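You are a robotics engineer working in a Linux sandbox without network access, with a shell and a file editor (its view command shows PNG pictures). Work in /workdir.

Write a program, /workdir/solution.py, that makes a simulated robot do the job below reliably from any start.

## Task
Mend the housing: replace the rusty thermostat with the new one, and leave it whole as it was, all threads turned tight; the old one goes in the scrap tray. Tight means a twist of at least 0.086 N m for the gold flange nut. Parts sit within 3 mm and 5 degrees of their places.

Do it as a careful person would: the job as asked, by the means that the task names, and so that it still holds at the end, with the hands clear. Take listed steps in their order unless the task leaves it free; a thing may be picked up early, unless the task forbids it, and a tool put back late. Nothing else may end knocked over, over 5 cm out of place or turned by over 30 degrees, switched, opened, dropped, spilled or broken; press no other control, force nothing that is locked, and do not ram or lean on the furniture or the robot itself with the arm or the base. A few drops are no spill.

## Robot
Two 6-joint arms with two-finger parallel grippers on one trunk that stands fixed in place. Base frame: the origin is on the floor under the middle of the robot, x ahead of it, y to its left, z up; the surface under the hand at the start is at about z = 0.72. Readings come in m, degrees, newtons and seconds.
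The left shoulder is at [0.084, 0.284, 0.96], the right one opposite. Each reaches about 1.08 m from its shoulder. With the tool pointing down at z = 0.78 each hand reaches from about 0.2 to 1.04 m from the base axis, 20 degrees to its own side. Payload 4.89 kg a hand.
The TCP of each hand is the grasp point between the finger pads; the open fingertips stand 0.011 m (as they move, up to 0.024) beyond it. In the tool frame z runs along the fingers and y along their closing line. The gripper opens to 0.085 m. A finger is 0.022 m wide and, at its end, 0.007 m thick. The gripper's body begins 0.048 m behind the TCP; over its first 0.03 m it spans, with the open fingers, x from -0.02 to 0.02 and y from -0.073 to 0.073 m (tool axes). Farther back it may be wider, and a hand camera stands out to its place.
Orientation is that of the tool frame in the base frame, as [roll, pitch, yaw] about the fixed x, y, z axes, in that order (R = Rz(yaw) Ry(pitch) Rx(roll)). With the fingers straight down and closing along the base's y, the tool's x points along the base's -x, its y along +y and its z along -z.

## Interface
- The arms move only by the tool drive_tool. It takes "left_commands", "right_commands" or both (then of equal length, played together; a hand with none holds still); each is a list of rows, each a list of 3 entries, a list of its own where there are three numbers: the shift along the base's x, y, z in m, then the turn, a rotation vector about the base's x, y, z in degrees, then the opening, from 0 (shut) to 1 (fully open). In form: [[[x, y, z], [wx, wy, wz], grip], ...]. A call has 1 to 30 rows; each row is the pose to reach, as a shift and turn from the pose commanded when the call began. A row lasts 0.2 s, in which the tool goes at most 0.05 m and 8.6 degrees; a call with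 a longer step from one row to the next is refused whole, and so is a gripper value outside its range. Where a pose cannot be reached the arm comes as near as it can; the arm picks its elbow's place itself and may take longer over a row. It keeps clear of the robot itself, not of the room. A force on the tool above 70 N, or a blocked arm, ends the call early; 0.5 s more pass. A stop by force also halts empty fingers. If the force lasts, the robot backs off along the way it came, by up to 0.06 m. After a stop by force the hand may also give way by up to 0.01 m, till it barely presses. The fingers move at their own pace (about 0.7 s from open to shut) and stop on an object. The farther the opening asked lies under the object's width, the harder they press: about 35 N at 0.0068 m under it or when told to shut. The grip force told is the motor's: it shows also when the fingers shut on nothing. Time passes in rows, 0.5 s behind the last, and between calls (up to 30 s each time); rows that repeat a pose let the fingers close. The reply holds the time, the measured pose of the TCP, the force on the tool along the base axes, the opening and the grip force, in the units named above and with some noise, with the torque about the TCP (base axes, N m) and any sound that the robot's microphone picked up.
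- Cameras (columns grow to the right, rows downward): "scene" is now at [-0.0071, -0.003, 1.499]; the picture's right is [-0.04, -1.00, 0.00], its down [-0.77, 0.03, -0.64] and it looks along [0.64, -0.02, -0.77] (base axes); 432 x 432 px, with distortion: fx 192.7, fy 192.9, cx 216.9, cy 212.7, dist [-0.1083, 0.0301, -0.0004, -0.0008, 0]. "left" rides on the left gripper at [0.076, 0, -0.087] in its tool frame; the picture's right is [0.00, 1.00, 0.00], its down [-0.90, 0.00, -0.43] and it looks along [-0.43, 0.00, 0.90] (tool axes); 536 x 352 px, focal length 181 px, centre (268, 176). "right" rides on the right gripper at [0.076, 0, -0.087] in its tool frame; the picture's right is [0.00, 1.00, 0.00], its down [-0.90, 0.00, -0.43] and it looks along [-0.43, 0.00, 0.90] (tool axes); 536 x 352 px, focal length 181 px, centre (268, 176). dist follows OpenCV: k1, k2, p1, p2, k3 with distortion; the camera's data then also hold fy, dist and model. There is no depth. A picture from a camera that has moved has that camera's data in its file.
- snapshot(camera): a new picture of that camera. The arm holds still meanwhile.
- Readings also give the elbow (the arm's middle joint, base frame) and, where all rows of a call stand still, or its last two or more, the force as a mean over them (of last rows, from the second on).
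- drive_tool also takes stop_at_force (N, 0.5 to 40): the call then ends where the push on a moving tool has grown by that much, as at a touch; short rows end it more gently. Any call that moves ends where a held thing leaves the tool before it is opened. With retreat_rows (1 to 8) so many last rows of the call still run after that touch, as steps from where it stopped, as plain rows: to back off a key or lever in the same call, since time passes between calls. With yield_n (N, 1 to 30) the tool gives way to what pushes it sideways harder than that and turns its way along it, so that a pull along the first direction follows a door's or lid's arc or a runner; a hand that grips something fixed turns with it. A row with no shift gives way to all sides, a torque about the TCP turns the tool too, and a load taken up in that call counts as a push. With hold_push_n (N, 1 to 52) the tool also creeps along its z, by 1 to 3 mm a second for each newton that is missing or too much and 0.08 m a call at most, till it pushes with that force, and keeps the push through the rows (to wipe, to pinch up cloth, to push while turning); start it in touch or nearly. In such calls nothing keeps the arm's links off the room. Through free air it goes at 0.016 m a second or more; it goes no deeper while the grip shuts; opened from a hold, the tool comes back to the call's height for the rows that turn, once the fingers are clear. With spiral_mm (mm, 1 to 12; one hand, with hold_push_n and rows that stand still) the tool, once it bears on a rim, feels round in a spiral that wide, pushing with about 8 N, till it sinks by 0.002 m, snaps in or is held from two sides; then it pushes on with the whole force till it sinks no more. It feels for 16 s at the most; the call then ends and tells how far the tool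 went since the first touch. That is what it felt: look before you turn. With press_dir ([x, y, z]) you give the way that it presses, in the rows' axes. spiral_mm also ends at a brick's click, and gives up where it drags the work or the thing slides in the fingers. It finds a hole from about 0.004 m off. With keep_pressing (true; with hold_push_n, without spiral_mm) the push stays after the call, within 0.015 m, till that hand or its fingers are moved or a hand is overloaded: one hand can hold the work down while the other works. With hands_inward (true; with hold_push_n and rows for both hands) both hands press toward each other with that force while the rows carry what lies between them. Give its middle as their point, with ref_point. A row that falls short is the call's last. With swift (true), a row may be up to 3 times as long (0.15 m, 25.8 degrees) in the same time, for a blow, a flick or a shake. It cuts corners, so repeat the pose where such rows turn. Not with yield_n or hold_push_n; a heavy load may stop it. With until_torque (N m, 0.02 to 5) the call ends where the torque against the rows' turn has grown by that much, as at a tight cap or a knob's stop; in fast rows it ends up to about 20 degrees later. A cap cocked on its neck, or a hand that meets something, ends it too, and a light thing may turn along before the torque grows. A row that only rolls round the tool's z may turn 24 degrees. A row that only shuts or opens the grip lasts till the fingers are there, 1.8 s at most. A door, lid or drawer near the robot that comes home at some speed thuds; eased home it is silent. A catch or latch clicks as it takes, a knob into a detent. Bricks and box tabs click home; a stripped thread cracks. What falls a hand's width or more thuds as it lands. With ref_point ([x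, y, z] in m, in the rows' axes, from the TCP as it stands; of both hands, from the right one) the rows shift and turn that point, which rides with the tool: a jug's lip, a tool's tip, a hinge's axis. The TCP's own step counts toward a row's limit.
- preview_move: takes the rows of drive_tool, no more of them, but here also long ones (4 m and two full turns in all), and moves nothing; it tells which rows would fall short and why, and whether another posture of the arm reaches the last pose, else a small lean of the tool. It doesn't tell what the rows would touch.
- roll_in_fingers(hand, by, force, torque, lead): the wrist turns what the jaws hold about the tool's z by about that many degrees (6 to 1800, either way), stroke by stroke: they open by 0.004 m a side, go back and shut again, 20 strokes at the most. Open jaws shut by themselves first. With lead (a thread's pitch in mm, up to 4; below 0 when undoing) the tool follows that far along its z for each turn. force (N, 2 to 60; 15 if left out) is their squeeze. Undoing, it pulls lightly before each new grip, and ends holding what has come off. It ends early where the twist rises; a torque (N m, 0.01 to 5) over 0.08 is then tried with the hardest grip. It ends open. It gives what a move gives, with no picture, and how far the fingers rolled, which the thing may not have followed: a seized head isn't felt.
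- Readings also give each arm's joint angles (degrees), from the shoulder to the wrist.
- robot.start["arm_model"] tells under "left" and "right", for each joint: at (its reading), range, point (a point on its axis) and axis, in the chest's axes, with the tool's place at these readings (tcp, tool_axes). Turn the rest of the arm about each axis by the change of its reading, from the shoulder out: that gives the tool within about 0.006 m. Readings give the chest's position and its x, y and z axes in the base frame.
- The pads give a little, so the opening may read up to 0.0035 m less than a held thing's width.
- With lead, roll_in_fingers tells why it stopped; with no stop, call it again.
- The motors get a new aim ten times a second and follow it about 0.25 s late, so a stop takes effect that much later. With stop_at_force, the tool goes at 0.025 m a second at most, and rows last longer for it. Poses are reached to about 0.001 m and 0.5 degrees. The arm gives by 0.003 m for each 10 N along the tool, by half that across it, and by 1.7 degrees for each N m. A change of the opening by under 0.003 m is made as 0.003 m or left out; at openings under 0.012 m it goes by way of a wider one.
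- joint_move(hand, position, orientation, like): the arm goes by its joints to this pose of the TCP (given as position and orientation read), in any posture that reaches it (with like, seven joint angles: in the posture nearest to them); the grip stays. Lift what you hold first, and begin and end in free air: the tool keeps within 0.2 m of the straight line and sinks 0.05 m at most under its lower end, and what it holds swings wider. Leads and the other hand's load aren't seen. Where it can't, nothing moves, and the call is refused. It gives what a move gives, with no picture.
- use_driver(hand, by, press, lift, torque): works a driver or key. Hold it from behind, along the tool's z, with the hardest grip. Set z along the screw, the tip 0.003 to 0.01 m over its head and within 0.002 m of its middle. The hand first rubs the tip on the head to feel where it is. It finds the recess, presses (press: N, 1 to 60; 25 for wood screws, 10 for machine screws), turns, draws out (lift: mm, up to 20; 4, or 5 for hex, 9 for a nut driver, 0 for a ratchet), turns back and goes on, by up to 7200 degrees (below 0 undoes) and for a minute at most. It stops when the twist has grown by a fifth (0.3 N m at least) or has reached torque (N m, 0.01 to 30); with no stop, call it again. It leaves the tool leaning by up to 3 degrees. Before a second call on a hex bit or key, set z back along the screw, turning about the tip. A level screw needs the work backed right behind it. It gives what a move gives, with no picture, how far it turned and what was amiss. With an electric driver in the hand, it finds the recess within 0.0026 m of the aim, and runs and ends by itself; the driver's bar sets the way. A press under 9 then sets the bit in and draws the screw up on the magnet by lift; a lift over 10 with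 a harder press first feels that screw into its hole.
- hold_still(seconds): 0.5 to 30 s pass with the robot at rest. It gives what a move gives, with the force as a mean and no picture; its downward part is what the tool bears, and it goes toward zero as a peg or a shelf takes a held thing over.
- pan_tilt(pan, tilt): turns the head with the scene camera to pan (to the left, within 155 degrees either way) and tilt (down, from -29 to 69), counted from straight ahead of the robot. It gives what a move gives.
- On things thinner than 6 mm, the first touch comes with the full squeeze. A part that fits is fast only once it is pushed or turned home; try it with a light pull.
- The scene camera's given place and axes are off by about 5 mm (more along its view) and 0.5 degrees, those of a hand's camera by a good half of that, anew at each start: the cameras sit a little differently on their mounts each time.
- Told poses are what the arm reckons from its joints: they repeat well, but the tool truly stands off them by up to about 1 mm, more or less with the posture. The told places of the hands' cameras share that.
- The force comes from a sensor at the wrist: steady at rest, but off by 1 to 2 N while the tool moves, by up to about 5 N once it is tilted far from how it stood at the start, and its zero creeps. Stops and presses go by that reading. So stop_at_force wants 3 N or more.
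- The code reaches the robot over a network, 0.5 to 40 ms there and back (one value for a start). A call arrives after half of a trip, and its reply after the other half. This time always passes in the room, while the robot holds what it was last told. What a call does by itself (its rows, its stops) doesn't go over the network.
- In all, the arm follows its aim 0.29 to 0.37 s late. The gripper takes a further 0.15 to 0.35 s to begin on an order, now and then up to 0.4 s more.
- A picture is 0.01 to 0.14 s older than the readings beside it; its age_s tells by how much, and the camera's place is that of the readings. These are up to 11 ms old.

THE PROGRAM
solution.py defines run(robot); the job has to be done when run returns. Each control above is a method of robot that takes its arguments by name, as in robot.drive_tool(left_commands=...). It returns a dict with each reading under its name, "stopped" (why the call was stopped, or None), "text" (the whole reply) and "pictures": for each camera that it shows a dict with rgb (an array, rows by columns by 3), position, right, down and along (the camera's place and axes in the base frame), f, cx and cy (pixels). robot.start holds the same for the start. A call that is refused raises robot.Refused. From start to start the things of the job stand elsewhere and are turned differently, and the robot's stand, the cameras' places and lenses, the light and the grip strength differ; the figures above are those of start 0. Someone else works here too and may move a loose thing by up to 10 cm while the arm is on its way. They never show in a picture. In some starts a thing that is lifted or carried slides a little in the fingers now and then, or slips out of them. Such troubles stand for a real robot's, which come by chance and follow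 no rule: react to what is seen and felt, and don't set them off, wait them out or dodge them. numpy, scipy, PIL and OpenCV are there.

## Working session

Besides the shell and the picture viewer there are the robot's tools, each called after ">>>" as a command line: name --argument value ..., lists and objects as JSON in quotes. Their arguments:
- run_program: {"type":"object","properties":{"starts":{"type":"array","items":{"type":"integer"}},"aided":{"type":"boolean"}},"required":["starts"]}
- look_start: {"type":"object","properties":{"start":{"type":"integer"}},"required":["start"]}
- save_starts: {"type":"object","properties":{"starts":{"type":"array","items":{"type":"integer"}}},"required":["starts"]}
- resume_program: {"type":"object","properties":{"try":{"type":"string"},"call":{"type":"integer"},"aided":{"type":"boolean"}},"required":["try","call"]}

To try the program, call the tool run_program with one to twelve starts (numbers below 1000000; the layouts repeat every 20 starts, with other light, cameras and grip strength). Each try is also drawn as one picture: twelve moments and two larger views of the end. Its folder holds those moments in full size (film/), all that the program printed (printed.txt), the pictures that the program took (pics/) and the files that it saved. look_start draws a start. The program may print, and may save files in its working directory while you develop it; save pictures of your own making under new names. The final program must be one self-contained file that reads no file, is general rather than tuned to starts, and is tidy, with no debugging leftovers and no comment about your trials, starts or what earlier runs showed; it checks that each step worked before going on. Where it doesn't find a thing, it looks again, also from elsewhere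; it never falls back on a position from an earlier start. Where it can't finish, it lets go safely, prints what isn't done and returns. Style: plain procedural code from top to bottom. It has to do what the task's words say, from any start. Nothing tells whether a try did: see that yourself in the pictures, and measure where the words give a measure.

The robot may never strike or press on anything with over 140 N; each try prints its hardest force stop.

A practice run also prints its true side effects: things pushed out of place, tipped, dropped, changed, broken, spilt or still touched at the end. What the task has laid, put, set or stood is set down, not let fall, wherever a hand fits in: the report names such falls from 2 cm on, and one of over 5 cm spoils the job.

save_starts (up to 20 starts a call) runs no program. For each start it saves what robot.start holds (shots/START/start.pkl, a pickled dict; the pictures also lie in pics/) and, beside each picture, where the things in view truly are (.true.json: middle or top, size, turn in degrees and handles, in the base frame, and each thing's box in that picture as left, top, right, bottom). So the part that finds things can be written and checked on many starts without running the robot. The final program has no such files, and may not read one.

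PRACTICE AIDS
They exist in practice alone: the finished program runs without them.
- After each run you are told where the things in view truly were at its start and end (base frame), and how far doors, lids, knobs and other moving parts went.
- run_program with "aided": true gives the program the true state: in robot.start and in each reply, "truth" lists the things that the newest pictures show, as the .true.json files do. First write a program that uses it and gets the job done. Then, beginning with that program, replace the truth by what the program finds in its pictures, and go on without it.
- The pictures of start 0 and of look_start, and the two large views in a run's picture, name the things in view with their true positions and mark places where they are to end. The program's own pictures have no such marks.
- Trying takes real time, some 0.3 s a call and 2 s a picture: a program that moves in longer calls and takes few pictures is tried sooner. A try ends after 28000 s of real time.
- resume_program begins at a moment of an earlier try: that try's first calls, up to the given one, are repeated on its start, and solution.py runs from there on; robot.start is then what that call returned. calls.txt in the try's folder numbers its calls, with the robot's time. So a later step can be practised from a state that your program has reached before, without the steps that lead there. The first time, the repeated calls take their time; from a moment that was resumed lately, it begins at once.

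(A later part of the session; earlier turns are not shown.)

View /workdir/pics/a.png

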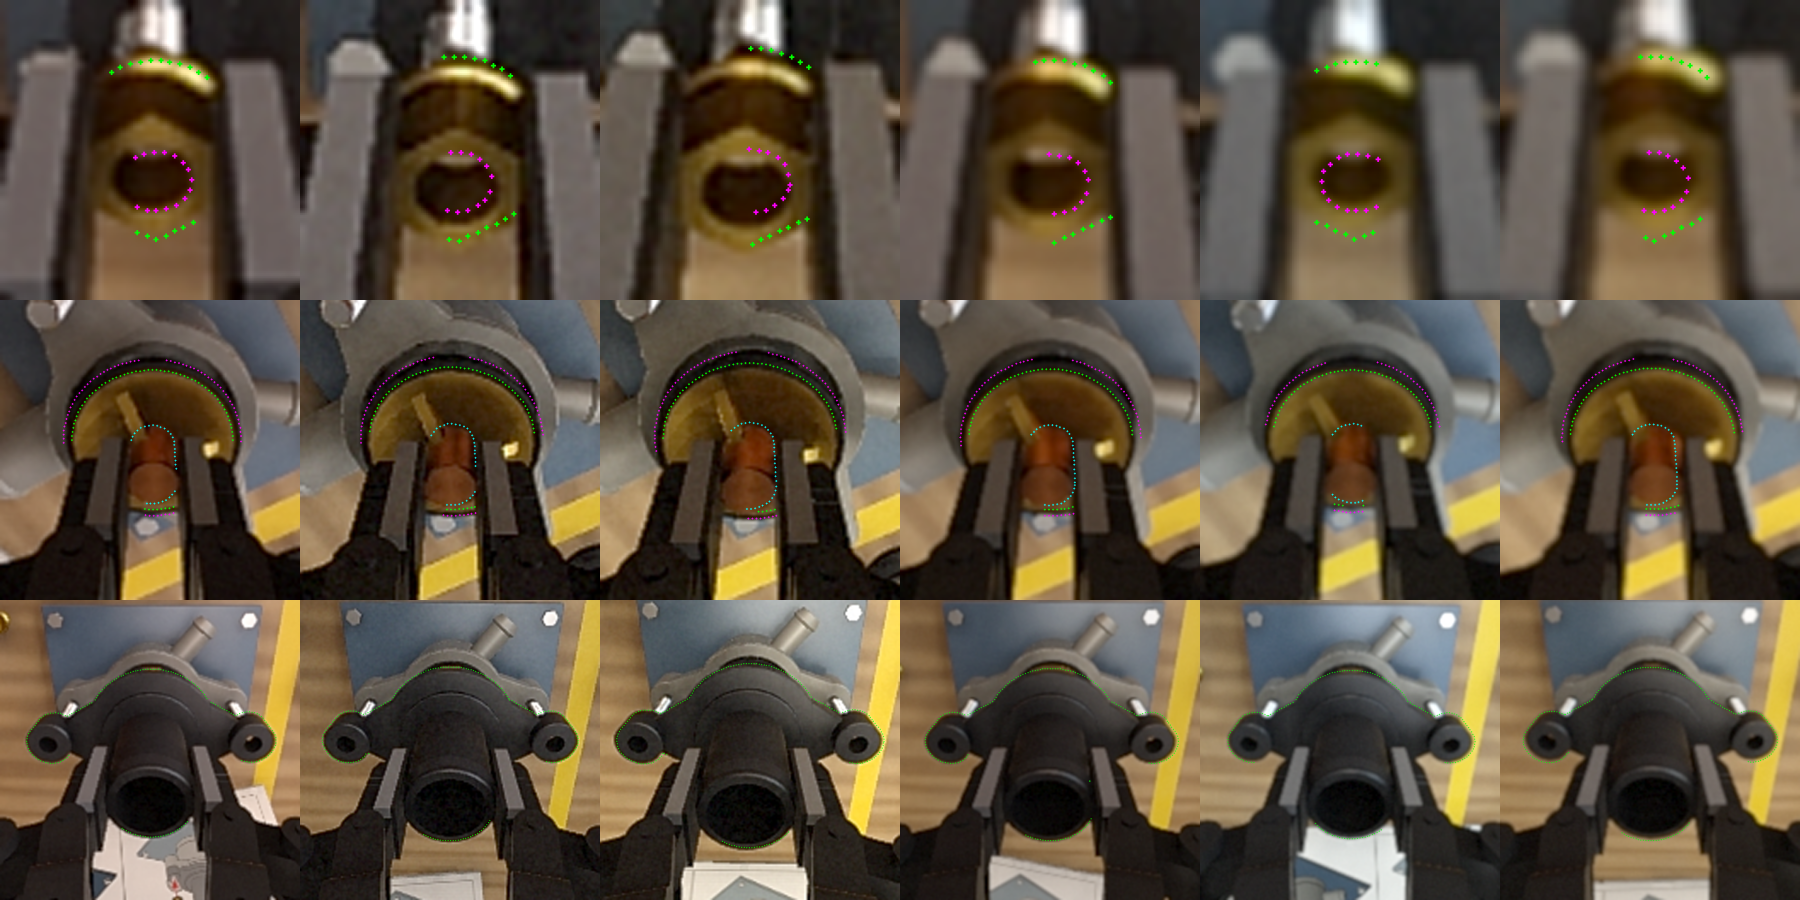

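```bash
cd /workdir; wc -l dev/p*.py dev/tail.py; cat dev/p1_head.py dev/p2_see.py
```

```text
  109 dev/p1_head.py
  314 dev/p2_see.py
  116 dev/p3_move.py
  412 dev/p4_job.py
   56 dev/tail.py
 1007 total
"""Replace the rusty thermostat in the housing with the new one.

The left hand does the work and its camera finds everything. Lengths are in metres and
angles in degrees; the shapes of the parts are given in millimetres. A pose is a pair of a
position and a rotation matrix, and a part's origin is the middle of its underside.
"""
import cv2
import numpy as np
from scipy.optimize import least_squares
from scipy.spatial.transform import Rotation

UP = np.array([0.0, 0.0, 1.0])
BENCH_HEIGHT = 0.72
FULL_OPENING = 0.085
FAST_ROLL = 23.99
FINGER_REACH = 0.024
WRIST_MIDDLE = -25.0
RIGHT_PARK = np.array([0.40, -0.42, 1.12])
TRAVEL_HEIGHT = 0.16
CARRY_HEIGHT = 0.098

STUD_OFFSET = 0.050
FLANGE_HEIGHT = 0.060
NUT_SEAT_HEIGHT = 0.074
THERMOSTAT_SEAT_HEIGHT = 0.028
PITCH = 0.00125
THREAD_LENGTH = 0.0072
NUT_RELEASE = 0.022
TIGHT = 0.14

state = {}


class Unfinished(Exception):
    """A step could not be done."""


class Slipped(Exception):
    """The part in the fingers has left them."""


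# ---------------------------------------------------------------- geometry and shapes

def spin(yaw):
    return Rotation.from_euler("z", yaw, degrees=True).as_matrix()


def turn(vector):
    return Rotation.from_rotvec(vector, degrees=True).as_matrix()


def heading(yaw):
    return spin(yaw)[:, 0]


def wrap(angle, period=360.0):
    return (angle + period / 2) % period - period / 2


def yaw_of(rotation):
    return np.degrees(np.arctan2(rotation[1, 0] - rotation[0, 1], rotation[0, 0] + rotation[1, 1]))


def tilt_of(rotation):
    return np.degrees(np.arccos(np.clip(rotation[2, 2], -1, 1)))


def place(pose, points):
    return np.asarray(points) @ pose[1].T + pose[0]


def at_height(point, z):
    return np.array([point[0], point[1], z])


def gap(a, b):
    return float(np.hypot(a[0] - b[0], a[1] - b[1]))


def ring(radius, z, x=0.0, sides=32):
    a = (np.arange(sides) + 0.5) * 2 * np.pi / sides
    return np.c_[x + radius * np.cos(a), radius * np.sin(a), np.full(sides, z)] / 1000


def drum(radius, low, high, x=0.0, sides=32):
    return np.r_[ring(radius, low, x, sides), ring(radius, high, x, sides)]


def block(xs, ys, zs):
    return np.array([[x, y, z] for x in xs for y in ys for z in zs]) / 1000


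# A layer is a colour that stands out, the convex pieces that have it, and those that hide it.
OUTLET_PIECES = [drum(33.7, 0, 7), np.r_[drum(29, 0, 7), drum(4.5, 0, 7, -50), drum(4.5, 0, 7, 50)],
                 drum(10.8, 0, 14, -50), drum(10.8, 0, 14, 50), drum(15, 7, 54),
                 np.r_[drum(16.6, 54, 56), ring(15.7, 58)]]
OUTLET = [("dark", OUTLET_PIECES, [])]

NUT_PIECES = [drum(8.5, 0.5, 2, sides=24), drum(7.5, 2, 11, sides=6)]
NUT = [("gold", NUT_PIECES, []), ("shade", [ring(3.7, 11, sides=24)], [])]

STRUT_TOP = 42
PIN, RIM, SPRING = drum(6.5, 31, 50.7), drum(26.2, 29, 31, sides=48), drum(14, 0, 28)
THERMOSTAT = [("light", [ring(23.8, 31, sides=48)], [PIN]), ("dark", [RIM], [PIN, SPRING]), ("copper", [PIN], [])]

PLATE = block((-79.6, 79.6), (-54.7, 54.7), (5.7,))
TOWER = [drum(36, 0, 70), block((-63, 63), (-14, 14), (45, 88)), drum(19, 60, 120)]
ROUND_NUTS = [drum(r, 74 + low, 74 + high, x) for x in (-50, 50) for r, low, high in ((9, 0, 2), (7.4, 2, 11))]
HOUSING = [("cool", [PLATE], TOWER), ("gold", ROUND_NUTS, [drum(17, 70, 118)])]


# ---------------------------------------------------------------- pictures

def wood_colour(rgb):
    """The bench's colour: the commonest warm colour in a picture that shows much of it."""
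    pixels = cv2.blur(rgb.astype(np.float32), (3, 3))[:230:2, ::2].reshape(-1, 3) + 1
    pixels = pixels[(pixels[:, 1] > 35) & (pixels[:, 0] < 250)]
    tone = np.log(pixels[:, :2] / pixels[:, 1:])
    grey = np.percentile(tone.sum(1), 5)
    warm = (tone.sum(1) > max(grey + 0.3, 0.35)) & (tone[:, 0] > 0) & (tone[:, 0] < 0.85) & (tone[:, 1] > 0.1)
    if warm.sum() < 500:
        return None
    near = warm
    for _ in range(5):
        closer = warm & (np.abs(tone - np.median(tone[near], axis=0)).max(1) < 0.1)
        near = closer if closer.any() else near
    return np.median(pixels[near], axis=0)


def ramp(value, low, high):
    return np.clip((value - low) / (high - low), 0, 1).astype(np.float32)


def colour_maps(rgb):
    """Maps of how much each pixel looks like each material, with the wood as the reference."""
    scaled = cv2.GaussianBlur(rgb.astype(np.float32), (0, 0), 0.6) / state["wood"].astype(np.float32)
    red, green, blue = np.moveaxis(scaled, 2, 0)
    redness = np.log((red + 0.06) / (green + 0.06))
    blueness = np.log((blue + 0.06) / (green + 0.06))
    woody = (np.abs(redness) < 0.15) & (np.abs(blueness) < 0.2) & (green > 0.25)
    level = float(np.median(green[woody])) if woody.sum() > 2000 else 1.0
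    light = (red + green) / (2 * level)
    glare = ramp(rgb[..., :2].min(2).astype(float), 235, 250) * ramp(-blueness, -0.35, -0.2)
    return {"light": np.log(light + 0.15),
            "shade": -np.log(light + 0.15),
            "dark": 1 - ramp(light, 0.0, 1.0),
            "cool": (blue - red) / level,
            "gold": np.maximum(ramp((green - blue) / (green + 0.6 * level), 0.0, 0.35), glare),
            "copper": ramp(redness, 0.1, 0.5),
            "is wood": woody.astype(np.float32),
            "is plate": ramp(blueness - redness, 0.45, 0.7) * ramp(light, 0.2, 0.35) * ramp(light, 2.0, 1.7),
            "is red": ramp(redness, 0.45, 0.7)}


def finger_mask(shape, opening):
    """Where the gripper itself shows in its camera's picture."""
    inner = 1420 * opening / 2
    top = np.interp(opening, [0, 0.03, 0.05, 0.085], [193, 193, 195, 203])
    side = np.array([[0, 296], [inner * 1.1 - 2, 296], [inner - 3, top + 20], [inner - 3, top], [inner + 24, top],
                     [inner + 42, top + 33], [inner + 85, top + 40], [270, top + 125], [270, 360], [0, 360]])
    mask = np.zeros(shape, np.uint8)
    for sign in (1, -1):
        cv2.fillPoly(mask, [np.round(side * [sign, 1] + [shape[1] / 2, 0]).astype(np.int32)], 1)
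    return mask


def make_view(picture, opening):
    view = colour_maps(picture["rgb"])
    view.update(position=np.array(picture["position"], float), f=picture["f"],
                axes=np.array([picture["right"], picture["down"], picture["along"]], float),
                centre=np.array([picture["cx"], picture["cy"]]) - 0.5,
                clear=1 - finger_mask(picture["rgb"].shape[:2], opening).astype(np.float32))
    return view


def camera(view, mount=None):
    """The camera's place and axes, corrected for how it sits on its mount."""
    mount = state["mount"] if mount is None else mount
    return view["position"] + mount[:3] @ view["axes"] / 1000, turn(mount[3:]) @ view["axes"]


def project(view, points, mount=None):
    position, axes = camera(view, mount)
    local = (np.asarray(points) - position) @ axes.T
    return view["centre"] + view["f"] * local[..., :2] / np.maximum(local[..., 2:], 0.005)


def sample(image, pixels):
    pixels = np.asarray(pixels, np.float32)
    grid = pixels.reshape(-1, pixels.shape[-2], 2)
    return cv2.remap(image, grid[..., 0], grid[..., 1], cv2.INTER_LINEAR).reshape(pixels.shape[:-1])


def plan_grid(centre, half, cell, z):
    steps = np.arange(-round(half / cell), round(half / cell) + 1) * cell
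    x, y = np.meshgrid(centre[0] + steps, centre[1] + steps)
    return np.dstack([x, y, np.full_like(x, z)])


def plan(views, name, grid):
    """A colour map as seen from above on a level plane, averaged over the views that show it."""
    total, seen = np.zeros((2,) + grid.shape[:2], np.float32)
    for view in views:
        pixels = project(view, grid)
        clear = sample(view["clear"], pixels)
        total += clear * sample(view[name], pixels)
        seen += clear
    return total / np.maximum(seen, 1e-3)


def average(image, kernel):
    kernel = kernel.astype(np.float32)
    return cv2.filter2D(image, -1, kernel / kernel.sum(), borderType=cv2.BORDER_CONSTANT)


def kernel_axes(half, cell, yaw=0.0):
    local = plan_grid((0, 0), half, cell, 0) @ spin(yaw)
    return local[..., 0], local[..., 1]


def annulus(cell, low, high):
    radius = np.hypot(*kernel_axes(high + cell, cell))
    return (radius >= low) & (radius <= high)


def distances(grid, point):
    return np.hypot(grid[..., 0] - point[0], grid[..., 1] - point[1])


def peak(score, grid):
    index = np.unravel_index(np.argmax(score), score.shape)
    return float(score[index]), grid[index].copy()


# ---------------------------------------------------------------- fitting shapes to edges

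def outline(view, pieces, hiding, pose):
    """Points on the visible outline of convex pieces, with outward normals in the picture."""
    every = pieces + hiding
    flat = [project(view, place(pose, piece)).astype(np.float32) for piece in every]
    hulls = [cv2.convexHull(pixels, returnPoints=False)[:, 0] for pixels in flat]
    sides = []
    for pixels, hull in zip(flat, hulls):
        along = np.roll(pixels[hull], -1, 0) - pixels[hull]
        length = np.linalg.norm(along, axis=1) + 1e-6
        sides.append((pixels[hull], np.c_[along[:, 1], -along[:, 0]] / length[:, None], length))
    points, normals = [], []
    for i, piece in enumerate(pieces):
        _, normal, length = sides[i]
        ends = np.cumsum(length)
        stations = np.arange(0.75, min(ends[-1], 3000), 1.5)
        side = np.searchsorted(ends, stations)
        share = ((ends[side] - stations) / length[side])[:, None]
        point = piece[hulls[i][side]] * share + piece[np.roll(hulls[i], -1)[side]] * (1 - share)
        pixels = project(view, place(pose, point))
        keep = np.ones(len(point), bool)
        for j, (corner, outward, _) in enumerate(sides):
            if j != i:
                outside = (pixels @ outward.T - (corner * outward).sum(1)).max(1)
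                keep &= outside > (0.1 if j < len(pieces) else 1.5)
        points.append(point[keep])
        normals.append(normal[side][keep])
    return np.concatenate(points), np.concatenate(normals)


def find_edges(view, layer, pose, reach):
    """For the outline of a layer: the edge next to each point in the picture, and its weight."""
    colour, pieces, hiding = layer
    points, normals = outline(view, pieces, hiding, pose)
    if len(points):
        pixels = project(view, place(pose, points))
        keep = sample(view["clear"], pixels) > 0.99
        points, normals, pixels = points[keep], normals[keep], pixels[keep]
    if not len(points):
        return None
    steps = np.arange(-reach - 1, reach + 1.01, 0.25)
    profile = sample(view[colour], pixels[:, None] + steps[None, :, None] * normals[:, None])
    fall = profile[:, :-6] - profile[:, 6:]
    best = np.argmax(fall[:, 1:-1], axis=1) + 1
    before, top, after = (fall[np.arange(len(best)), best + k] for k in (-1, 0, 1))
    crest = (top >= before) & (top >= after)
    offset = steps[3:-3][best] + 0.25 * np.clip((after - before) / (2 * (2 * top - before - after) + 1e-6), -1, 1)
    return points, normals, pixels + offset[:, None] * normals, crest * ramp(top, 0.04, 0.2)


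def nudged(pose, change):
    return pose[0] + change[:3] / 1000, turn(change[3:6]) @ pose[1]


def refine(views, layers, pose, freedom, reaches=(4, 2.5, 1.5, 1.5), calibrate=False):
    """Fit a shape to the edges in the views.

    freedom tells how far the pose may be off along x, y, z (mm) and about them (degrees).
    Returns the pose and the share of the outline that then lies on an edge.
    """
    spread = np.r_[freedom, [3, 3, 3, 0.3, 0.3, 0.3] if calibrate else []]
    free = spread > 0
    values, support = np.zeros(len(spread)), 0.0
    for reach in reaches:
        edges = [(view, find_edges(view, layer, nudged(pose, values), reach)) for view in views for layer in layers]
        edges = [(view, found) for view, found in edges if found is not None]
        if not edges:
            return pose, 0.0
        weight = np.concatenate([found[3] for _, found in edges])

        def misses(unknown):
            values[free] = unknown
            moved, mount = nudged(pose, values), values[6:] if calibrate else None
            return np.concatenate([((project(view, place(moved, points), mount) - edge) * normals).sum(1)
                                   for view, (points, normals, edge, _) in edges])

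        def residuals(unknown):
            scale = reach / 4
            miss = misses(unknown)
            return np.r_[np.sqrt(weight * np.log1p((miss / scale) ** 2)) * np.sign(miss) * scale,
                         unknown / spread[free]]

        solution = least_squares(residuals, values[free], x_scale=spread[free], max_nfev=12).x
        support = float(np.mean((np.abs(misses(solution)) < 0.8) * weight))
        if calibrate:
            state["mount"] = values[6:].copy()
    return nudged(pose, values), support


# ---------------------------------------------------------------- finding things

def spot_housing(views, around):
    """The blue base plate: a rectangle of its size with bare wood all round."""
    cell = 0.003
    grid = plan_grid(around, 0.5, cell, state["bench"] + 0.004)
    plate, wood = plan(views, "is plate", grid), plan(views, "is wood", grid)
    best = (0.0, None)
    for yaw in range(0, 180, 4):
        x, y = kernel_axes(0.12, cell, yaw)
        outside = np.maximum(np.abs(x) - 0.080, np.abs(y) - 0.055)
        inner, outer = (outside < -0.001) & (outside > -0.016), (outside > 0.001) & (outside < 0.014)
        score, position = peak(average(plate, inner) * average(wood, outer), grid)
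        if score > best[0]:
            best = (score, (at_height(position, state["bench"]), spin(yaw)))
    return best


def spot_tray(views, around):
    """The red square of the scrap tray."""
    cell = 0.003
    grid = plan_grid(around, 0.5, cell, state["bench"] + 0.022)
    red = plan(views, "is red", grid)
    best = (0.0, None)
    for yaw in range(0, 90, 5):
        x, y = kernel_axes(0.12, cell, yaw)
        outside = np.maximum(np.abs(x), np.abs(y)) - 0.060
        score, position = peak(average(red, outside < 0) - average(red, (outside > 0.004) & (outside < 0.02)), grid)
        if score > best[0]:
            best = (score, (at_height(position, state["bench"]), spin(yaw)))
    return best


def covered(view, pieces, pose, pixels, margin=1.0):
    """Which pixels fall on the picture of these convex pieces."""
    mask = np.zeros(view["clear"].shape, np.uint8)
    for piece in pieces:
        hull = cv2.convexHull(np.clip(project(view, place(pose, piece)), -2000, 2000).astype(np.float32))
        hull = np.round(hull * 16).astype(np.int32)
        cv2.fillConvexPoly(mask, hull, 1, shift=4)
        if margin:
            cv2.polylines(mask, [hull], True, 1, int(2 * margin), shift=4)
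    return mask if pixels is None else sample(mask.astype(np.float32), pixels)


def with_struts(views, pose):
    """A thermostat's pose turned so that its x runs along one of the three struts."""
    yaws = np.arange(0, 360, 2.0)
    radii = np.linspace(9, 18, 10)
    ridge = np.c_[radii, np.zeros(10), np.interp(radii, [6.5, 20], [STRUT_TOP, 31])] / 1000
    points = np.array([ridge @ spin(yaw).T for yaw in yaws])
    score = np.zeros(len(yaws))
    for view in views:
        pixels = project(view, place(pose, points))
        light = sample(view["light"], pixels)
        clear = sample(view["clear"] * (1 - covered(view, [PIN], pose, None)), pixels)
        before, after = light - np.roll(light, 8, 0), light - np.roll(light, -8, 0)
        clear = clear * np.roll(clear, 8, 0) * np.roll(clear, -8, 0)
        score += np.sqrt(np.abs((clear * (before + after)).mean(1)) + 0.01) * np.sqrt(
            (clear * np.minimum(np.abs(before), np.abs(after))).mean(1))
    score = score.reshape(3, -1).sum(0)
    score = sum(np.roll(score, k) for k in range(-3, 4)) + sum(np.roll(score, k) for k in range(-1, 2))
    return pose[0], pose[1] @ spin(yaws[np.argmax(score)])


def score_nut(views, grid, cell):
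    body = grid + 0.007 * UP
    brass = plan(views, "gold", body) * (1 - plan(views, "copper", body))
    around = average(brass, annulus(cell, 0.012, 0.02))
    ring_shape = average(brass, annulus(cell, 0.004, 0.008)) - around - np.maximum(around - 0.25, 0)
    hole = average(plan(views, "dark", grid + 0.010 * UP), annulus(cell, 0, 0.0025))
    return [(np.maximum(ring_shape, 0) * (0.5 + hole), yaw) for yaw in (0, 20, 40)]


def score_thermostat(views, grid, cell):
    disc = grid + 0.031 * UP
    brass = plan(views, "gold", disc) * (1 - plan(views, "copper", disc))
    face = average(brass, annulus(cell, 0.012, 0.022)) - average(brass, annulus(cell, 0.028, 0.036))
    rim = average(plan(views, "dark", disc), annulus(cell, 0.0235, 0.027))
    pin = average(plan(views, "copper", grid + 0.049 * UP), annulus(cell, 0, 0.005))
    return [(1.5 * np.maximum(face, 0) * (0.3 + rim) * (0.3 + pin), 0)]


def score_outlet(views, grid, cell):
    dark = plan(views, "dark", grid + 0.007 * UP) * (1 - plan(views, "is red", grid + 0.007 * UP))
    mouth = average(plan(views, "dark", grid + 0.058 * UP), annulus(cell, 0, 0.014))
    scores = []
    for yaw in range(0, 180, 5):
        x, y = kernel_axes(0.08, cell, yaw)
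        outside = np.minimum(np.hypot(x, y) - 0.034, np.hypot(np.maximum(np.abs(x) - 0.05, 0), y) - 0.011)
        edge = average(dark, (outside < 0) & (outside > -0.01)) - average(dark, (outside > 0.003) & (outside < 0.013))
        scores.append((2 * np.maximum(edge, 0) * mouth, yaw))
    return scores


def bare_distance(views, grid, cell):
    """For each point of the bench: how far it is to anything that isn't bare wood."""
    wood = np.max([average(plan([view], "is wood", grid), np.ones((3, 3))) for view in views], axis=0)
    return cv2.distanceTransform(np.pad(wood > 0.55, 1).astype(np.uint8), cv2.DIST_L2, 5)[1:-1, 1:-1] * cell
```

```bash
cd /workdir; cat dev/p3_move.py dev/p4_job.py
```

```text
# ---------------------------------------------------------------- moving the hand

def hand(side="left"):
    """A hand's measured pose; its rotation is none with the fingers down and the camera behind."""
    reply = state["reply"]
    tool = Rotation.from_euler("xyz", reply[side + "_orientation"], degrees=True).as_matrix()
    return np.array(reply[side + "_position"], float), tool @ np.diag([-1.0, 1.0, -1.0])


def width():
    return state["reply"]["left_grip_width"]


def wrist_yaw(rotation):
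    return WRIST_MIDDLE + wrap(yaw_of(rotation) - WRIST_MIDDLE)


def drive(rows, **options):
    """Play rows of (position, rotation, opening). Returns why the robot stopped early, if it did."""
    for first in range(0, len(rows), 30):
        position, rotation, _ = state["aim"]
        batch = rows[first:first + 30]
        commands = [[(row[0] - position).tolist(), Rotation.from_matrix(row[1] @ rotation.T).as_rotvec(degrees=True).tolist(),
                     float(np.clip(row[2] / FULL_OPENING, 0, 1))] for row in batch]
        state["reply"] = state["robot"].drive_tool(left_commands=commands, **options)
        stopped = state["reply"]["stopped"]
        state["aim"] = batch[-1]
        if stopped and "stop_at_force" in options and gap(hand()[0], batch[-1][0]) < 0.002:
            state["aim"] = (at_height(batch[-1][0], hand()[0][2]),) + batch[-1][1:]
        elif stopped:
            state["aim"] = hand() + batch[-1][2:]
        if state["held"] and width() < 0.001:
            raise Slipped(state["held"])
        if stopped:
            return stopped
    return None


def rows_to(start, position=None, rotation=None, opening=None, step=0.04, roll=FAST_ROLL):
    """Rows from a row on: the fingers move first, then the wrist rolls, then the hand goes straight."""
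    position = start[0] if position is None else np.asarray(position, float)
    rotation = start[1] if rotation is None else rotation
    opening = start[2] if opening is None else opening
    rows = [(start[0], start[1], opening)] if opening != start[2] else []
    yaws = wrist_yaw(start[1]), wrist_yaw(rotation)
    leans = start[1] @ spin(-yaws[0]), rotation @ spin(-yaws[1])
    if abs(yaws[1] - yaws[0]) > 1:
        count = int(np.ceil(abs(yaws[1] - yaws[0]) / roll))
        rows += [(start[0], leans[0] @ spin(yaw), opening) for yaw in np.linspace(*yaws, count + 1)[1:]]
    tipping = Rotation.from_matrix(leans[1] @ leans[0].T).as_rotvec(degrees=True)
    count = int(np.ceil(max(np.linalg.norm(position - start[0]) / step, np.linalg.norm(tipping) / 7.5) - 1e-6))
    for share in np.linspace(0, 1, max(count, 0 if rows else 1) + 1)[1:]:
        rows.append((start[0] + share * (position - start[0]), turn(share * tipping) @ leans[0] @ spin(yaws[1]), opening))
    return rows


def move(position=None, rotation=None, opening=None, step=0.04, roll=FAST_ROLL, wait=0, **options):
    rows = rows_to(state["aim"], position, rotation, opening, step, roll)
    return drive(rows + rows[-1:] * wait, **options)


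def settle():
    """In free air: go on to the pose that was asked for, if the hand is farther off than its play."""
    position, rotation, opening = state["aim"]
    for _ in range(3):
        now = hand()
        if np.linalg.norm(now[0] - position) < 0.0011 and Rotation.from_matrix(now[1].T @ rotation).magnitude() < 0.011:
            return
        state["aim"] = (now[0] + 0.25 * np.clip(position - now[0], -0.001, 0.001), now[1], opening)
        move(position, rotation)
    if np.linalg.norm(hand()[0] - position) > 0.006:
        raise Unfinished(f"the hand could not get to {np.round(position, 3)}")


def travel(position, rotation, height=None, opening=None, via=()):
    """Rise to a safe height, go across and come down."""
    start = state["aim"]
    height = state["bench"] + TRAVEL_HEIGHT if height is None else height
    rows = rows_to(start, at_height(start[0], height)) if start[0][2] < height - 0.002 else [start]
    for point in list(via) + [position]:
        rows += rows_to(rows[-1], at_height(point, max(height, position[2])), rotation, opening)
    if position[2] < height:
        rows += rows_to(rows[-1], position)
    if drive(rows):
        raise Unfinished("the hand met something on its way")
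    settle()


def lower(z, force=4.0):
    """Go straight down to a height, or till the hand touches. Returns whether it touched."""
    return bool(move(at_height(state["aim"][0], z), step=0.004, stop_at_force=force))


def let_go(opening):
    state["held"] = None
    move(opening=opening)


def look():
    picture = state["robot"].snapshot(camera="left")["pictures"]["left"]
    if state["wood"] is None:
        state["wood"] = wood_colour(picture["rgb"])
    return None if state["wood"] is None else make_view(picture, width())


def look_from(position, yaw):
    travel(position, spin(yaw))
    return look()


def park_right_hand():
    shift = RIGHT_PARK - hand("right")[0]
    shares = np.linspace(0, 1, int(np.linalg.norm(shift) / 0.04) + 2)[1:31]
    state["reply"] = state["robot"].drive_tool(right_commands=[[(shift * s).tolist(), [0, 0, 0], 1] for s in shares])


# ---------------------------------------------------------------- looking for the parts

KINDS = {
    "nut": dict(layers=NUT, score=score_nut, cell=0.001, period=60, radius=0.009, grip=0.0272,
                width=0.0128, opening=0.026, hover=0.040),
    "outlet": dict(layers=OUTLET, score=score_outlet, cell=0.002, period=180, radius=0.061, grip=0.055,
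                   width=0.0328, opening=0.052, hover=0.045),
    "thermostat": dict(layers=THERMOSTAT, score=score_thermostat, cell=0.002, period=120, radius=0.026, grip=0.067,
                       width=0.0140, opening=0.030, hover=0.035),
}


def kind_of(name):
    return KINDS[name.split()[-1]]


def on_housing(x=0.0, y=0.0, z=0.0):
    return place(state["housing"], [x, y, z])


def work_yaw():
    """The hand's yaw with the fingers closing along the line of the studs."""
    return yaw_of(state["housing"][1]) - 90


def overview(number=0):
    """A picture of the bench round the housing; each number is another point of view."""
    along, back, yaw = ((-0.10, 0.045, 0), (-0.03, 0.0, -50), (-0.17, 0.06, 40), (0.0, 0.10, 10))[number % 4]
    state["overview"] = look_from(on_housing(along, back, 0.29), work_yaw() + yaw)
    return state["overview"]


def find_housing():
    for target, yaw in (((0.62, 0.06), -45), ((0.7, 0.15), 0), ((0.55, -0.15), -90), ((0.6, 0.3), 30)):
        view = look_from(at_height(target, BENCH_HEIGHT + 0.33), yaw)
        score, pose = spot_housing([view], target) if view else (0, None)
        if score > 0.2:
            state["housing"] = pose[0], spin(WRIST_MIDDLE + 90 + wrap(yaw_of(pose[1]) - WRIST_MIDDLE - 90, 180))
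            return
    raise Unfinished("the housing was not found")


def measure_housing():
    """Feel the bench's height, then fit the housing and the camera's mount to several pictures."""
    views = [overview()]
    spot = free_spot("nut")
    travel(spot + (FINGER_REACH + 0.02) * UP, spin(work_yaw()), opening=0.02)
    if not lower(spot[2] + FINGER_REACH - 0.02):
        raise Unfinished("the bench was not where it seemed to be")
    state["bench"] = hand()[0][2] - FINGER_REACH
    state["housing"] = at_height(state["housing"][0], state["bench"]), state["housing"][1]
    move(hand()[0] + 0.02 * UP)
    move(hand()[0] + 0.08 * UP, opening=0.06)
    for yaws in ((90, 0, -90), (-45, 45)):
        views += [look_from(on_housing(z=TRAVEL_HEIGHT), work_yaw() + yaw) for yaw in yaws]
        pose, support = refine(views, HOUSING, state["housing"], [10, 10, 0, 0, 0, 5], (7, 5, 3, 2, 1.5, 1.5), True)
        if support > 0.45:
            state["housing"] = pose
            return views
    raise Unfinished("the housing could not be measured")


def free_spot(name):
    """A bare place on the near side of the housing, with room for the part and the hand."""
    cell, radius = 0.004, kind_of(name)["radius"]
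    grid = plan_grid(on_housing(), 0.35, cell, state["bench"])
    room = np.minimum(bare_distance([state["overview"]], grid, cell) - radius - 0.015,
                      distances(grid, on_housing()) - 0.115)
    for other, pose in state["places"].items():
        if other != name:
            room = np.minimum(room, distances(grid, pose[0]) - radius - kind_of(other)["radius"] - 0.04)
    for spot in state["bad spots"]:
        room = np.minimum(room, distances(grid, spot) - 0.04)
    if kind_of(name)["period"] == 60 and "outlet" not in state["places"]:
        room = np.minimum(room, distances(grid, free_spot("outlet")) - 0.11)
    beyond = np.maximum((grid - on_housing()) @ heading(work_yaw()), 0)
    score = 10 * np.minimum(room, 0) + np.minimum(room, 0.015) - 0.3 * distances(grid, on_housing()) - beyond
    return peak(score, grid)[1]


def recognise(name, views, around, half):
    """The pose of an upright part on the bench within some distance of a point, or None."""
    kind = kind_of(name)
    grid = plan_grid(around, half + kind["radius"] + 0.012, kind["cell"], state["bench"])
    allowed = (distances(grid, around) <= half) & (distances(grid, on_housing()) > 0.055)
    for other, pose in state["places"].items():
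        if other != name:
            allowed &= distances(grid, pose[0]) > min(kind_of(other)["radius"], 0.034) + 0.005
    peaks = [peak(score * allowed, grid) + (yaw,) for score, yaw in kind["score"](views, grid, kind["cell"])]
    best, found = 0.3, None
    for score, position, yaw in sorted(peaks, key=lambda item: -item[0])[:3]:
        if score > 0.15:
            freedom = [4, 4, 0, 0, 0, 10 if kind["period"] == 180 else 0]
            pose, support = refine(views, kind["layers"], (position, spin(yaw)), freedom)
            if support > best:
                best, found = support, pose
    return found


def search(name, views=()):
    """Look for a part all round the housing, from one point of view after another."""
    for number in range(-len(views), 4):
        view = views[number] if number < 0 else overview(number)
        for half in (0.13, 0.35):
            around = state["places"][name][0] if name in state["places"] and half < 0.2 else on_housing()
            pose = recognise(name, [view], around, half)
            if pose:
                return pose
    raise Unfinished(f"the {name} was not found")


def grip_pose(name, pose, near=None):
    """The hand's pose that holds an upright part."""
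    kind, near = kind_of(name), work_yaw() if near is None else near
    return pose[0] + kind["grip"] * UP, spin(near + wrap(yaw_of(pose[1]) - 90 - near, kind["period"]))


def aside(rotation, angle):
    """The hand rolled by an angle, toward the middle of the wrist's range."""
    yaw = wrist_yaw(rotation)
    return spin(yaw + (angle if yaw < WRIST_MIDDLE else -angle))


def locate(name):
    """Bring the open hand over a loose part and measure its pose, following it if it was moved."""
    kind = kind_of(name)
    for _ in range(7):
        if name not in state["places"]:
            state["places"][name] = search(name)
        known = state["places"][name]
        position, rotation = grip_pose(name, known)
        travel(position + (kind["hover"] + 0.02) * UP, aside(rotation, 70), opening=kind["opening"])
        views = [look()]
        move(position + kind["hover"] * UP, rotation)
        views.append(look())
        early, late = (recognise(name, [view], known[0], 0.03) for view in views)
        if early and late and gap(early[0], late[0]) < 0.002 and gap(late[0], known[0]) < 0.012:
            pose = recognise(name, views, late[0], 0.004) or late
            if kind["period"] == 60:
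                pose = pose[0], known[1]
            state["places"][name] = with_struts(views, pose) if kind["period"] == 120 else pose
            return state["places"][name]
        state["places"][name] = late or search(name)
    raise Unfinished(f"the {name} could not be made out")


def locate_tray():
    for number in range(4):
        score, pose = spot_tray([overview(number)], on_housing())
        if score > 0.6:
            return pose
    raise Unfinished("the scrap tray was not found")


# ---------------------------------------------------------------- taking and putting

def shut_on(name):
    """Shut the fingers. Returns whether they stop at the part's width."""
    move(opening=0.0)
    return kind_of(name)["width"] - 0.0012 < width() < kind_of(name)["width"] + 0.0026


def take(name, position, rotation):
    """From above a part: come down on it and shut the fingers. Returns whether they hold it."""
    move(at_height(position, position[2] + 0.016), rotation, step=0.02)
    settle()
    return not lower(position[2], 5.0) and shut_on(name)


def fetch(name):
    """Pick a loose part up from the bench. Gripping it from two sides in turn centres it."""
    kind = kind_of(name)
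    for _ in range(4):
        position, rotation = grip_pose(name, locate(name))
        held = take(name, position, aside(rotation, 60 if kind["period"] == 60 else 90))
        for _ in range(3):
            if held and kind["period"] == 60 and width() > kind["width"] + 0.0006:
                rotation = aside(rotation, 30)
            if held:
                move(opening=kind["width"] + 0.009, rotation=rotation)
                held = shut_on(name)
            if held and width() < kind["width"] + 0.0006:
                state["held"] = name
                move(position + 0.01 * UP, step=0.01)
                look()
                return
        move(position + kind["hover"] * UP, opening=kind["opening"], step=0.02)
    raise Unfinished(f"the {name} could not be picked up")


def carry(foot, rotation):
    """Carry the held part, its underside going to a point. A nut goes round the outlet's spigot."""
    kind = kind_of(state["held"])
    start, via = state["aim"][0], []
    nearest = min(gap(start + share * (foot - start), on_housing()) for share in np.linspace(0, 1, 30))
    if kind["period"] == 60 and nearest < STUD_OFFSET - 0.004:
        ends = sorted((start, foot), key=lambda point: gap(point, on_housing()))
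        side = state["housing"][1][:, 1]
        via = [ends[0] + 0.06 * side * (1 if (ends[1] - on_housing()) @ side > 0 else -1)]
    travel(foot + kind["grip"] * UP, rotation, state["bench"] + CARRY_HEIGHT + kind["grip"], via=via)


def put_down(foot):
    """Lower the held part till it stands and let it go. Returns False if it stands on something else."""
    name = state["held"]
    kind = kind_of(name)
    touched = lower(foot[2] + kind["grip"] - 0.012, 3.5)
    position, rotation = hand()
    if not touched or position[2] - kind["grip"] > foot[2] + 0.006:
        return False
    let_go(kind["opening"])
    state["places"][name] = at_height(position, foot[2]), spin(yaw_of(rotation) + 90)
    move(position + kind["hover"] * UP, step=0.02)
    look()
    return True


def lay_down(name):
    for attempt in range(4):
        spot = free_spot(name)
        carry(spot + 0.02 * UP, spin(work_yaw()))
        look()
        if put_down(spot):
            return
        state["bad spots"].append(spot)
        overview(attempt)
    raise Unfinished(f"no free place was found for the {name}")


def seat(foot, yaw, rim):
    """Lower the held part into its place, feeling round for it if it comes down on the rim."""
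    kind = kind_of(state["held"])
    carry(foot + (rim + 0.01) * UP, spin(yaw))
    look()
    home = foot + kind["grip"] * UP
    for radius, angle in [(0, 0)] + [(r, a + 15 * r) for r in (1.2, 2.4) for a in range(0, 360, 60)]:
        move(home + (rim + 0.003) * UP + radius / 1000 * heading(angle), spin(yaw))
        settle()
        lower(home[2] - 0.005)
        if hand()[0][2] - home[2] < 0.0015:
            return True
        move(hand()[0] + 0.004 * UP)
    return False


# ---------------------------------------------------------------- the threads

def stroke_ends():
    middle = WRIST_MIDDLE - 10 + wrap(work_yaw() - WRIST_MIDDLE + 10, 60)
    return middle - 119.9, middle + 119.9


def regrip(position, yaw):
    rows = rows_to(state["aim"], position, spin(yaw), NUT_RELEASE)
    drive(rows + rows_to(rows[-1], opening=0.0))
    if not 0.0115 < width() < 0.0155:
        raise Unfinished("the fingers lost the nut on its stud")


def unscrew(name, side):
    """Turn a nut off its stud, feeling meanwhile where the stud stands, and end holding it."""
    first, last = stroke_ends()
    position = on_housing(side * STUD_OFFSET, 0, NUT_SEAT_HEIGHT + KINDS["nut"]["grip"])
    top, felt = position[2] + THREAD_LENGTH, []
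    travel(position + 0.025 * UP, spin(first), opening=0.024)
    if not take(name, position, spin(first)):
        raise Unfinished(f"the {name} could not be gripped")
    for stroke in range(16):
        felt.append(hand()[0])
        move(rotation=spin(last))
        felt.append(hand()[0])
        position = at_height(np.mean(felt[-8:], axis=0), min(position[2] + PITCH * (last - first) / 360, top))
        if position[2] > top - 0.0003:
            before = hand()[0][2]
            move(state["aim"][0] + 0.003 * UP, wait=1)
            if hand()[0][2] > before + 0.0017:
                state["studs"][side] = at_height(position, state["bench"])
                state["held"] = name
                move(at_height(position, state["bench"] + CARRY_HEIGHT + KINDS["nut"]["grip"]), step=0.01)
                move(rotation=spin(work_yaw()))
                look()
                return
            move(at_height(position, before))
        regrip(position, first)
    raise Unfinished(f"the {name} did not come off")


def twist():
    return state["reply"]["left_ft_torque"][2]


def tighten(zero):
    """Turn on in small steps. Returns whether the nut then holds against the wanted twist."""
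    twists = [0.0]
    for step in range(14):
        move(rotation=spin(wrist_yaw(state["aim"][1]) - (2.5 if twists[-1] < TIGHT - 0.03 else 1.2)), wait=1)
        twists.append(twist() - zero)
        if np.mean(twists[-2:]) > TIGHT:
            return True
        if step > 3 and np.mean(twists[-3:]) < 0.04:
            break
    return False


def screw_on(name, side):
    last, first = stroke_ends()
    stud = state["studs"][side]
    if not seat(stud + (NUT_SEAT_HEIGHT + THREAD_LENGTH) * UP, work_yaw(), 0.005):
        raise Unfinished(f"the {name} would not go on its stud")
    let_go(NUT_RELEASE)
    zero = twist()
    bottom = stud[2] + NUT_SEAT_HEIGHT + KINDS["nut"]["grip"]
    z, yaw = hand()[0][2] - 0.001, first
    for stroke in range(16):
        regrip(at_height(stud, max(z, bottom)), yaw)
        z -= PITCH * (first - last) / 360
        near_end = z < bottom - 0.0005
        if move(rotation=spin(last), roll=8 if near_end else FAST_ROLL, until_torque=0.1 if near_end else 0.15):
            if wrist_yaw(state["aim"][1]) > last + 30 and tighten(zero):
                move(hand()[0] + 0.035 * UP, opening=NUT_RELEASE, step=0.02)
                look()
                return
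        yaw = first - (first - wrist_yaw(state["aim"][1]) + 1) % 60 + 1
    raise Unfinished(f"the {name} did not get tight")


# ---------------------------------------------------------------- the job

def lift_out(name, height, yaw):
    """Take a part from its place in the middle of the housing."""
    kind = kind_of(name)
    position = on_housing(z=height + kind["grip"])
    travel(position + kind["hover"] * UP, spin(yaw), opening=kind["opening"])
    look()
    if not take(name, position, spin(yaw)):
        raise Unfinished(f"the {name} could not be gripped")
    state["held"] = name
    move(position + 0.004 * UP, step=0.002)
    if move(on_housing(z=CARRY_HEIGHT + kind["grip"]), step=0.01, stop_at_force=20):
        raise Unfinished(f"the {name} is stuck")
    look()


def handle(name, first_take, put):
    """Take a part and put it where it goes, picking it up again if it slips."""
    for attempt in range(5):
        try:
            fetch(name) if attempt else first_take()
            return put()
        except Slipped:
            state["held"] = None
            where = hand()[0]
            state["places"][name] = at_height(where, state["bench"]), spin(work_yaw() + 90)
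            look()
            look_from(at_height(where, state["bench"] + 0.17), work_yaw())
            look_from(at_height(where, state["bench"] + 0.17), work_yaw() + 80)
    raise Unfinished(f"the {name} kept slipping")


def scrap(tray):
    carry(tray[0] + 0.045 * UP, spin(work_yaw()))
    look()
    if not put_down(tray[0] + 0.004 * UP):
        raise Unfinished("the old thermostat could not be put in the tray")


def fit(height, yaw, rim):
    kind = kind_of(state["held"])
    if not seat(on_housing(z=height), yaw, rim):
        raise Unfinished(f"the {state['held']} would not go in")
    let_go(kind["opening"])
    move(hand()[0] + kind["hover"] * UP, step=0.02)
    look()


def mend():
    park_right_hand()
    find_housing()
    state["places"]["new thermostat"] = search("new thermostat", measure_housing())
    for name, side in (("first nut", -1), ("second nut", 1)):
        handle(name, lambda: unscrew(name, side), lambda: lay_down(name))
    line = state["studs"][1] - state["studs"][-1]
    state["housing"] = state["studs"][-1] + line / 2, spin(np.degrees(np.arctan2(line[1], line[0])))
    overview()
    handle("outlet", lambda: lift_out("outlet", FLANGE_HEIGHT, work_yaw()), lambda: lay_down("outlet"))
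    tray = locate_tray()
    look_from(on_housing(z=0.135), work_yaw() - 70)
    handle("old thermostat", lambda: lift_out("old thermostat", THERMOSTAT_SEAT_HEIGHT, work_yaw()), lambda: scrap(tray))
    handle("new thermostat", lambda: fetch("new thermostat"), lambda: fit(THERMOSTAT_SEAT_HEIGHT, work_yaw() + 60, 0.004))
    del state["places"]["new thermostat"]
    handle("outlet", lambda: fetch("outlet"), lambda: fit(FLANGE_HEIGHT, work_yaw(), 0.027))
    del state["places"]["outlet"]
    for name, side in (("first nut", -1), ("second nut", 1)):
        handle(name, lambda: fetch(name), lambda: screw_on(name, side))
        del state["places"][name]


def run(robot):
    state.clear()
    state.update(robot=robot, reply=robot.start, wood=None, mount=np.zeros(6), bench=BENCH_HEIGHT, held=None,
                 places={}, studs={})
    state["bad spots"] = []
    state["aim"] = hand() + (FULL_OPENING,)
    try:
        mend()
    except (Unfinished, Slipped) as trouble:
        print("Not done:", repr(trouble))
        state["held"] = None
        look()
    overview()
```

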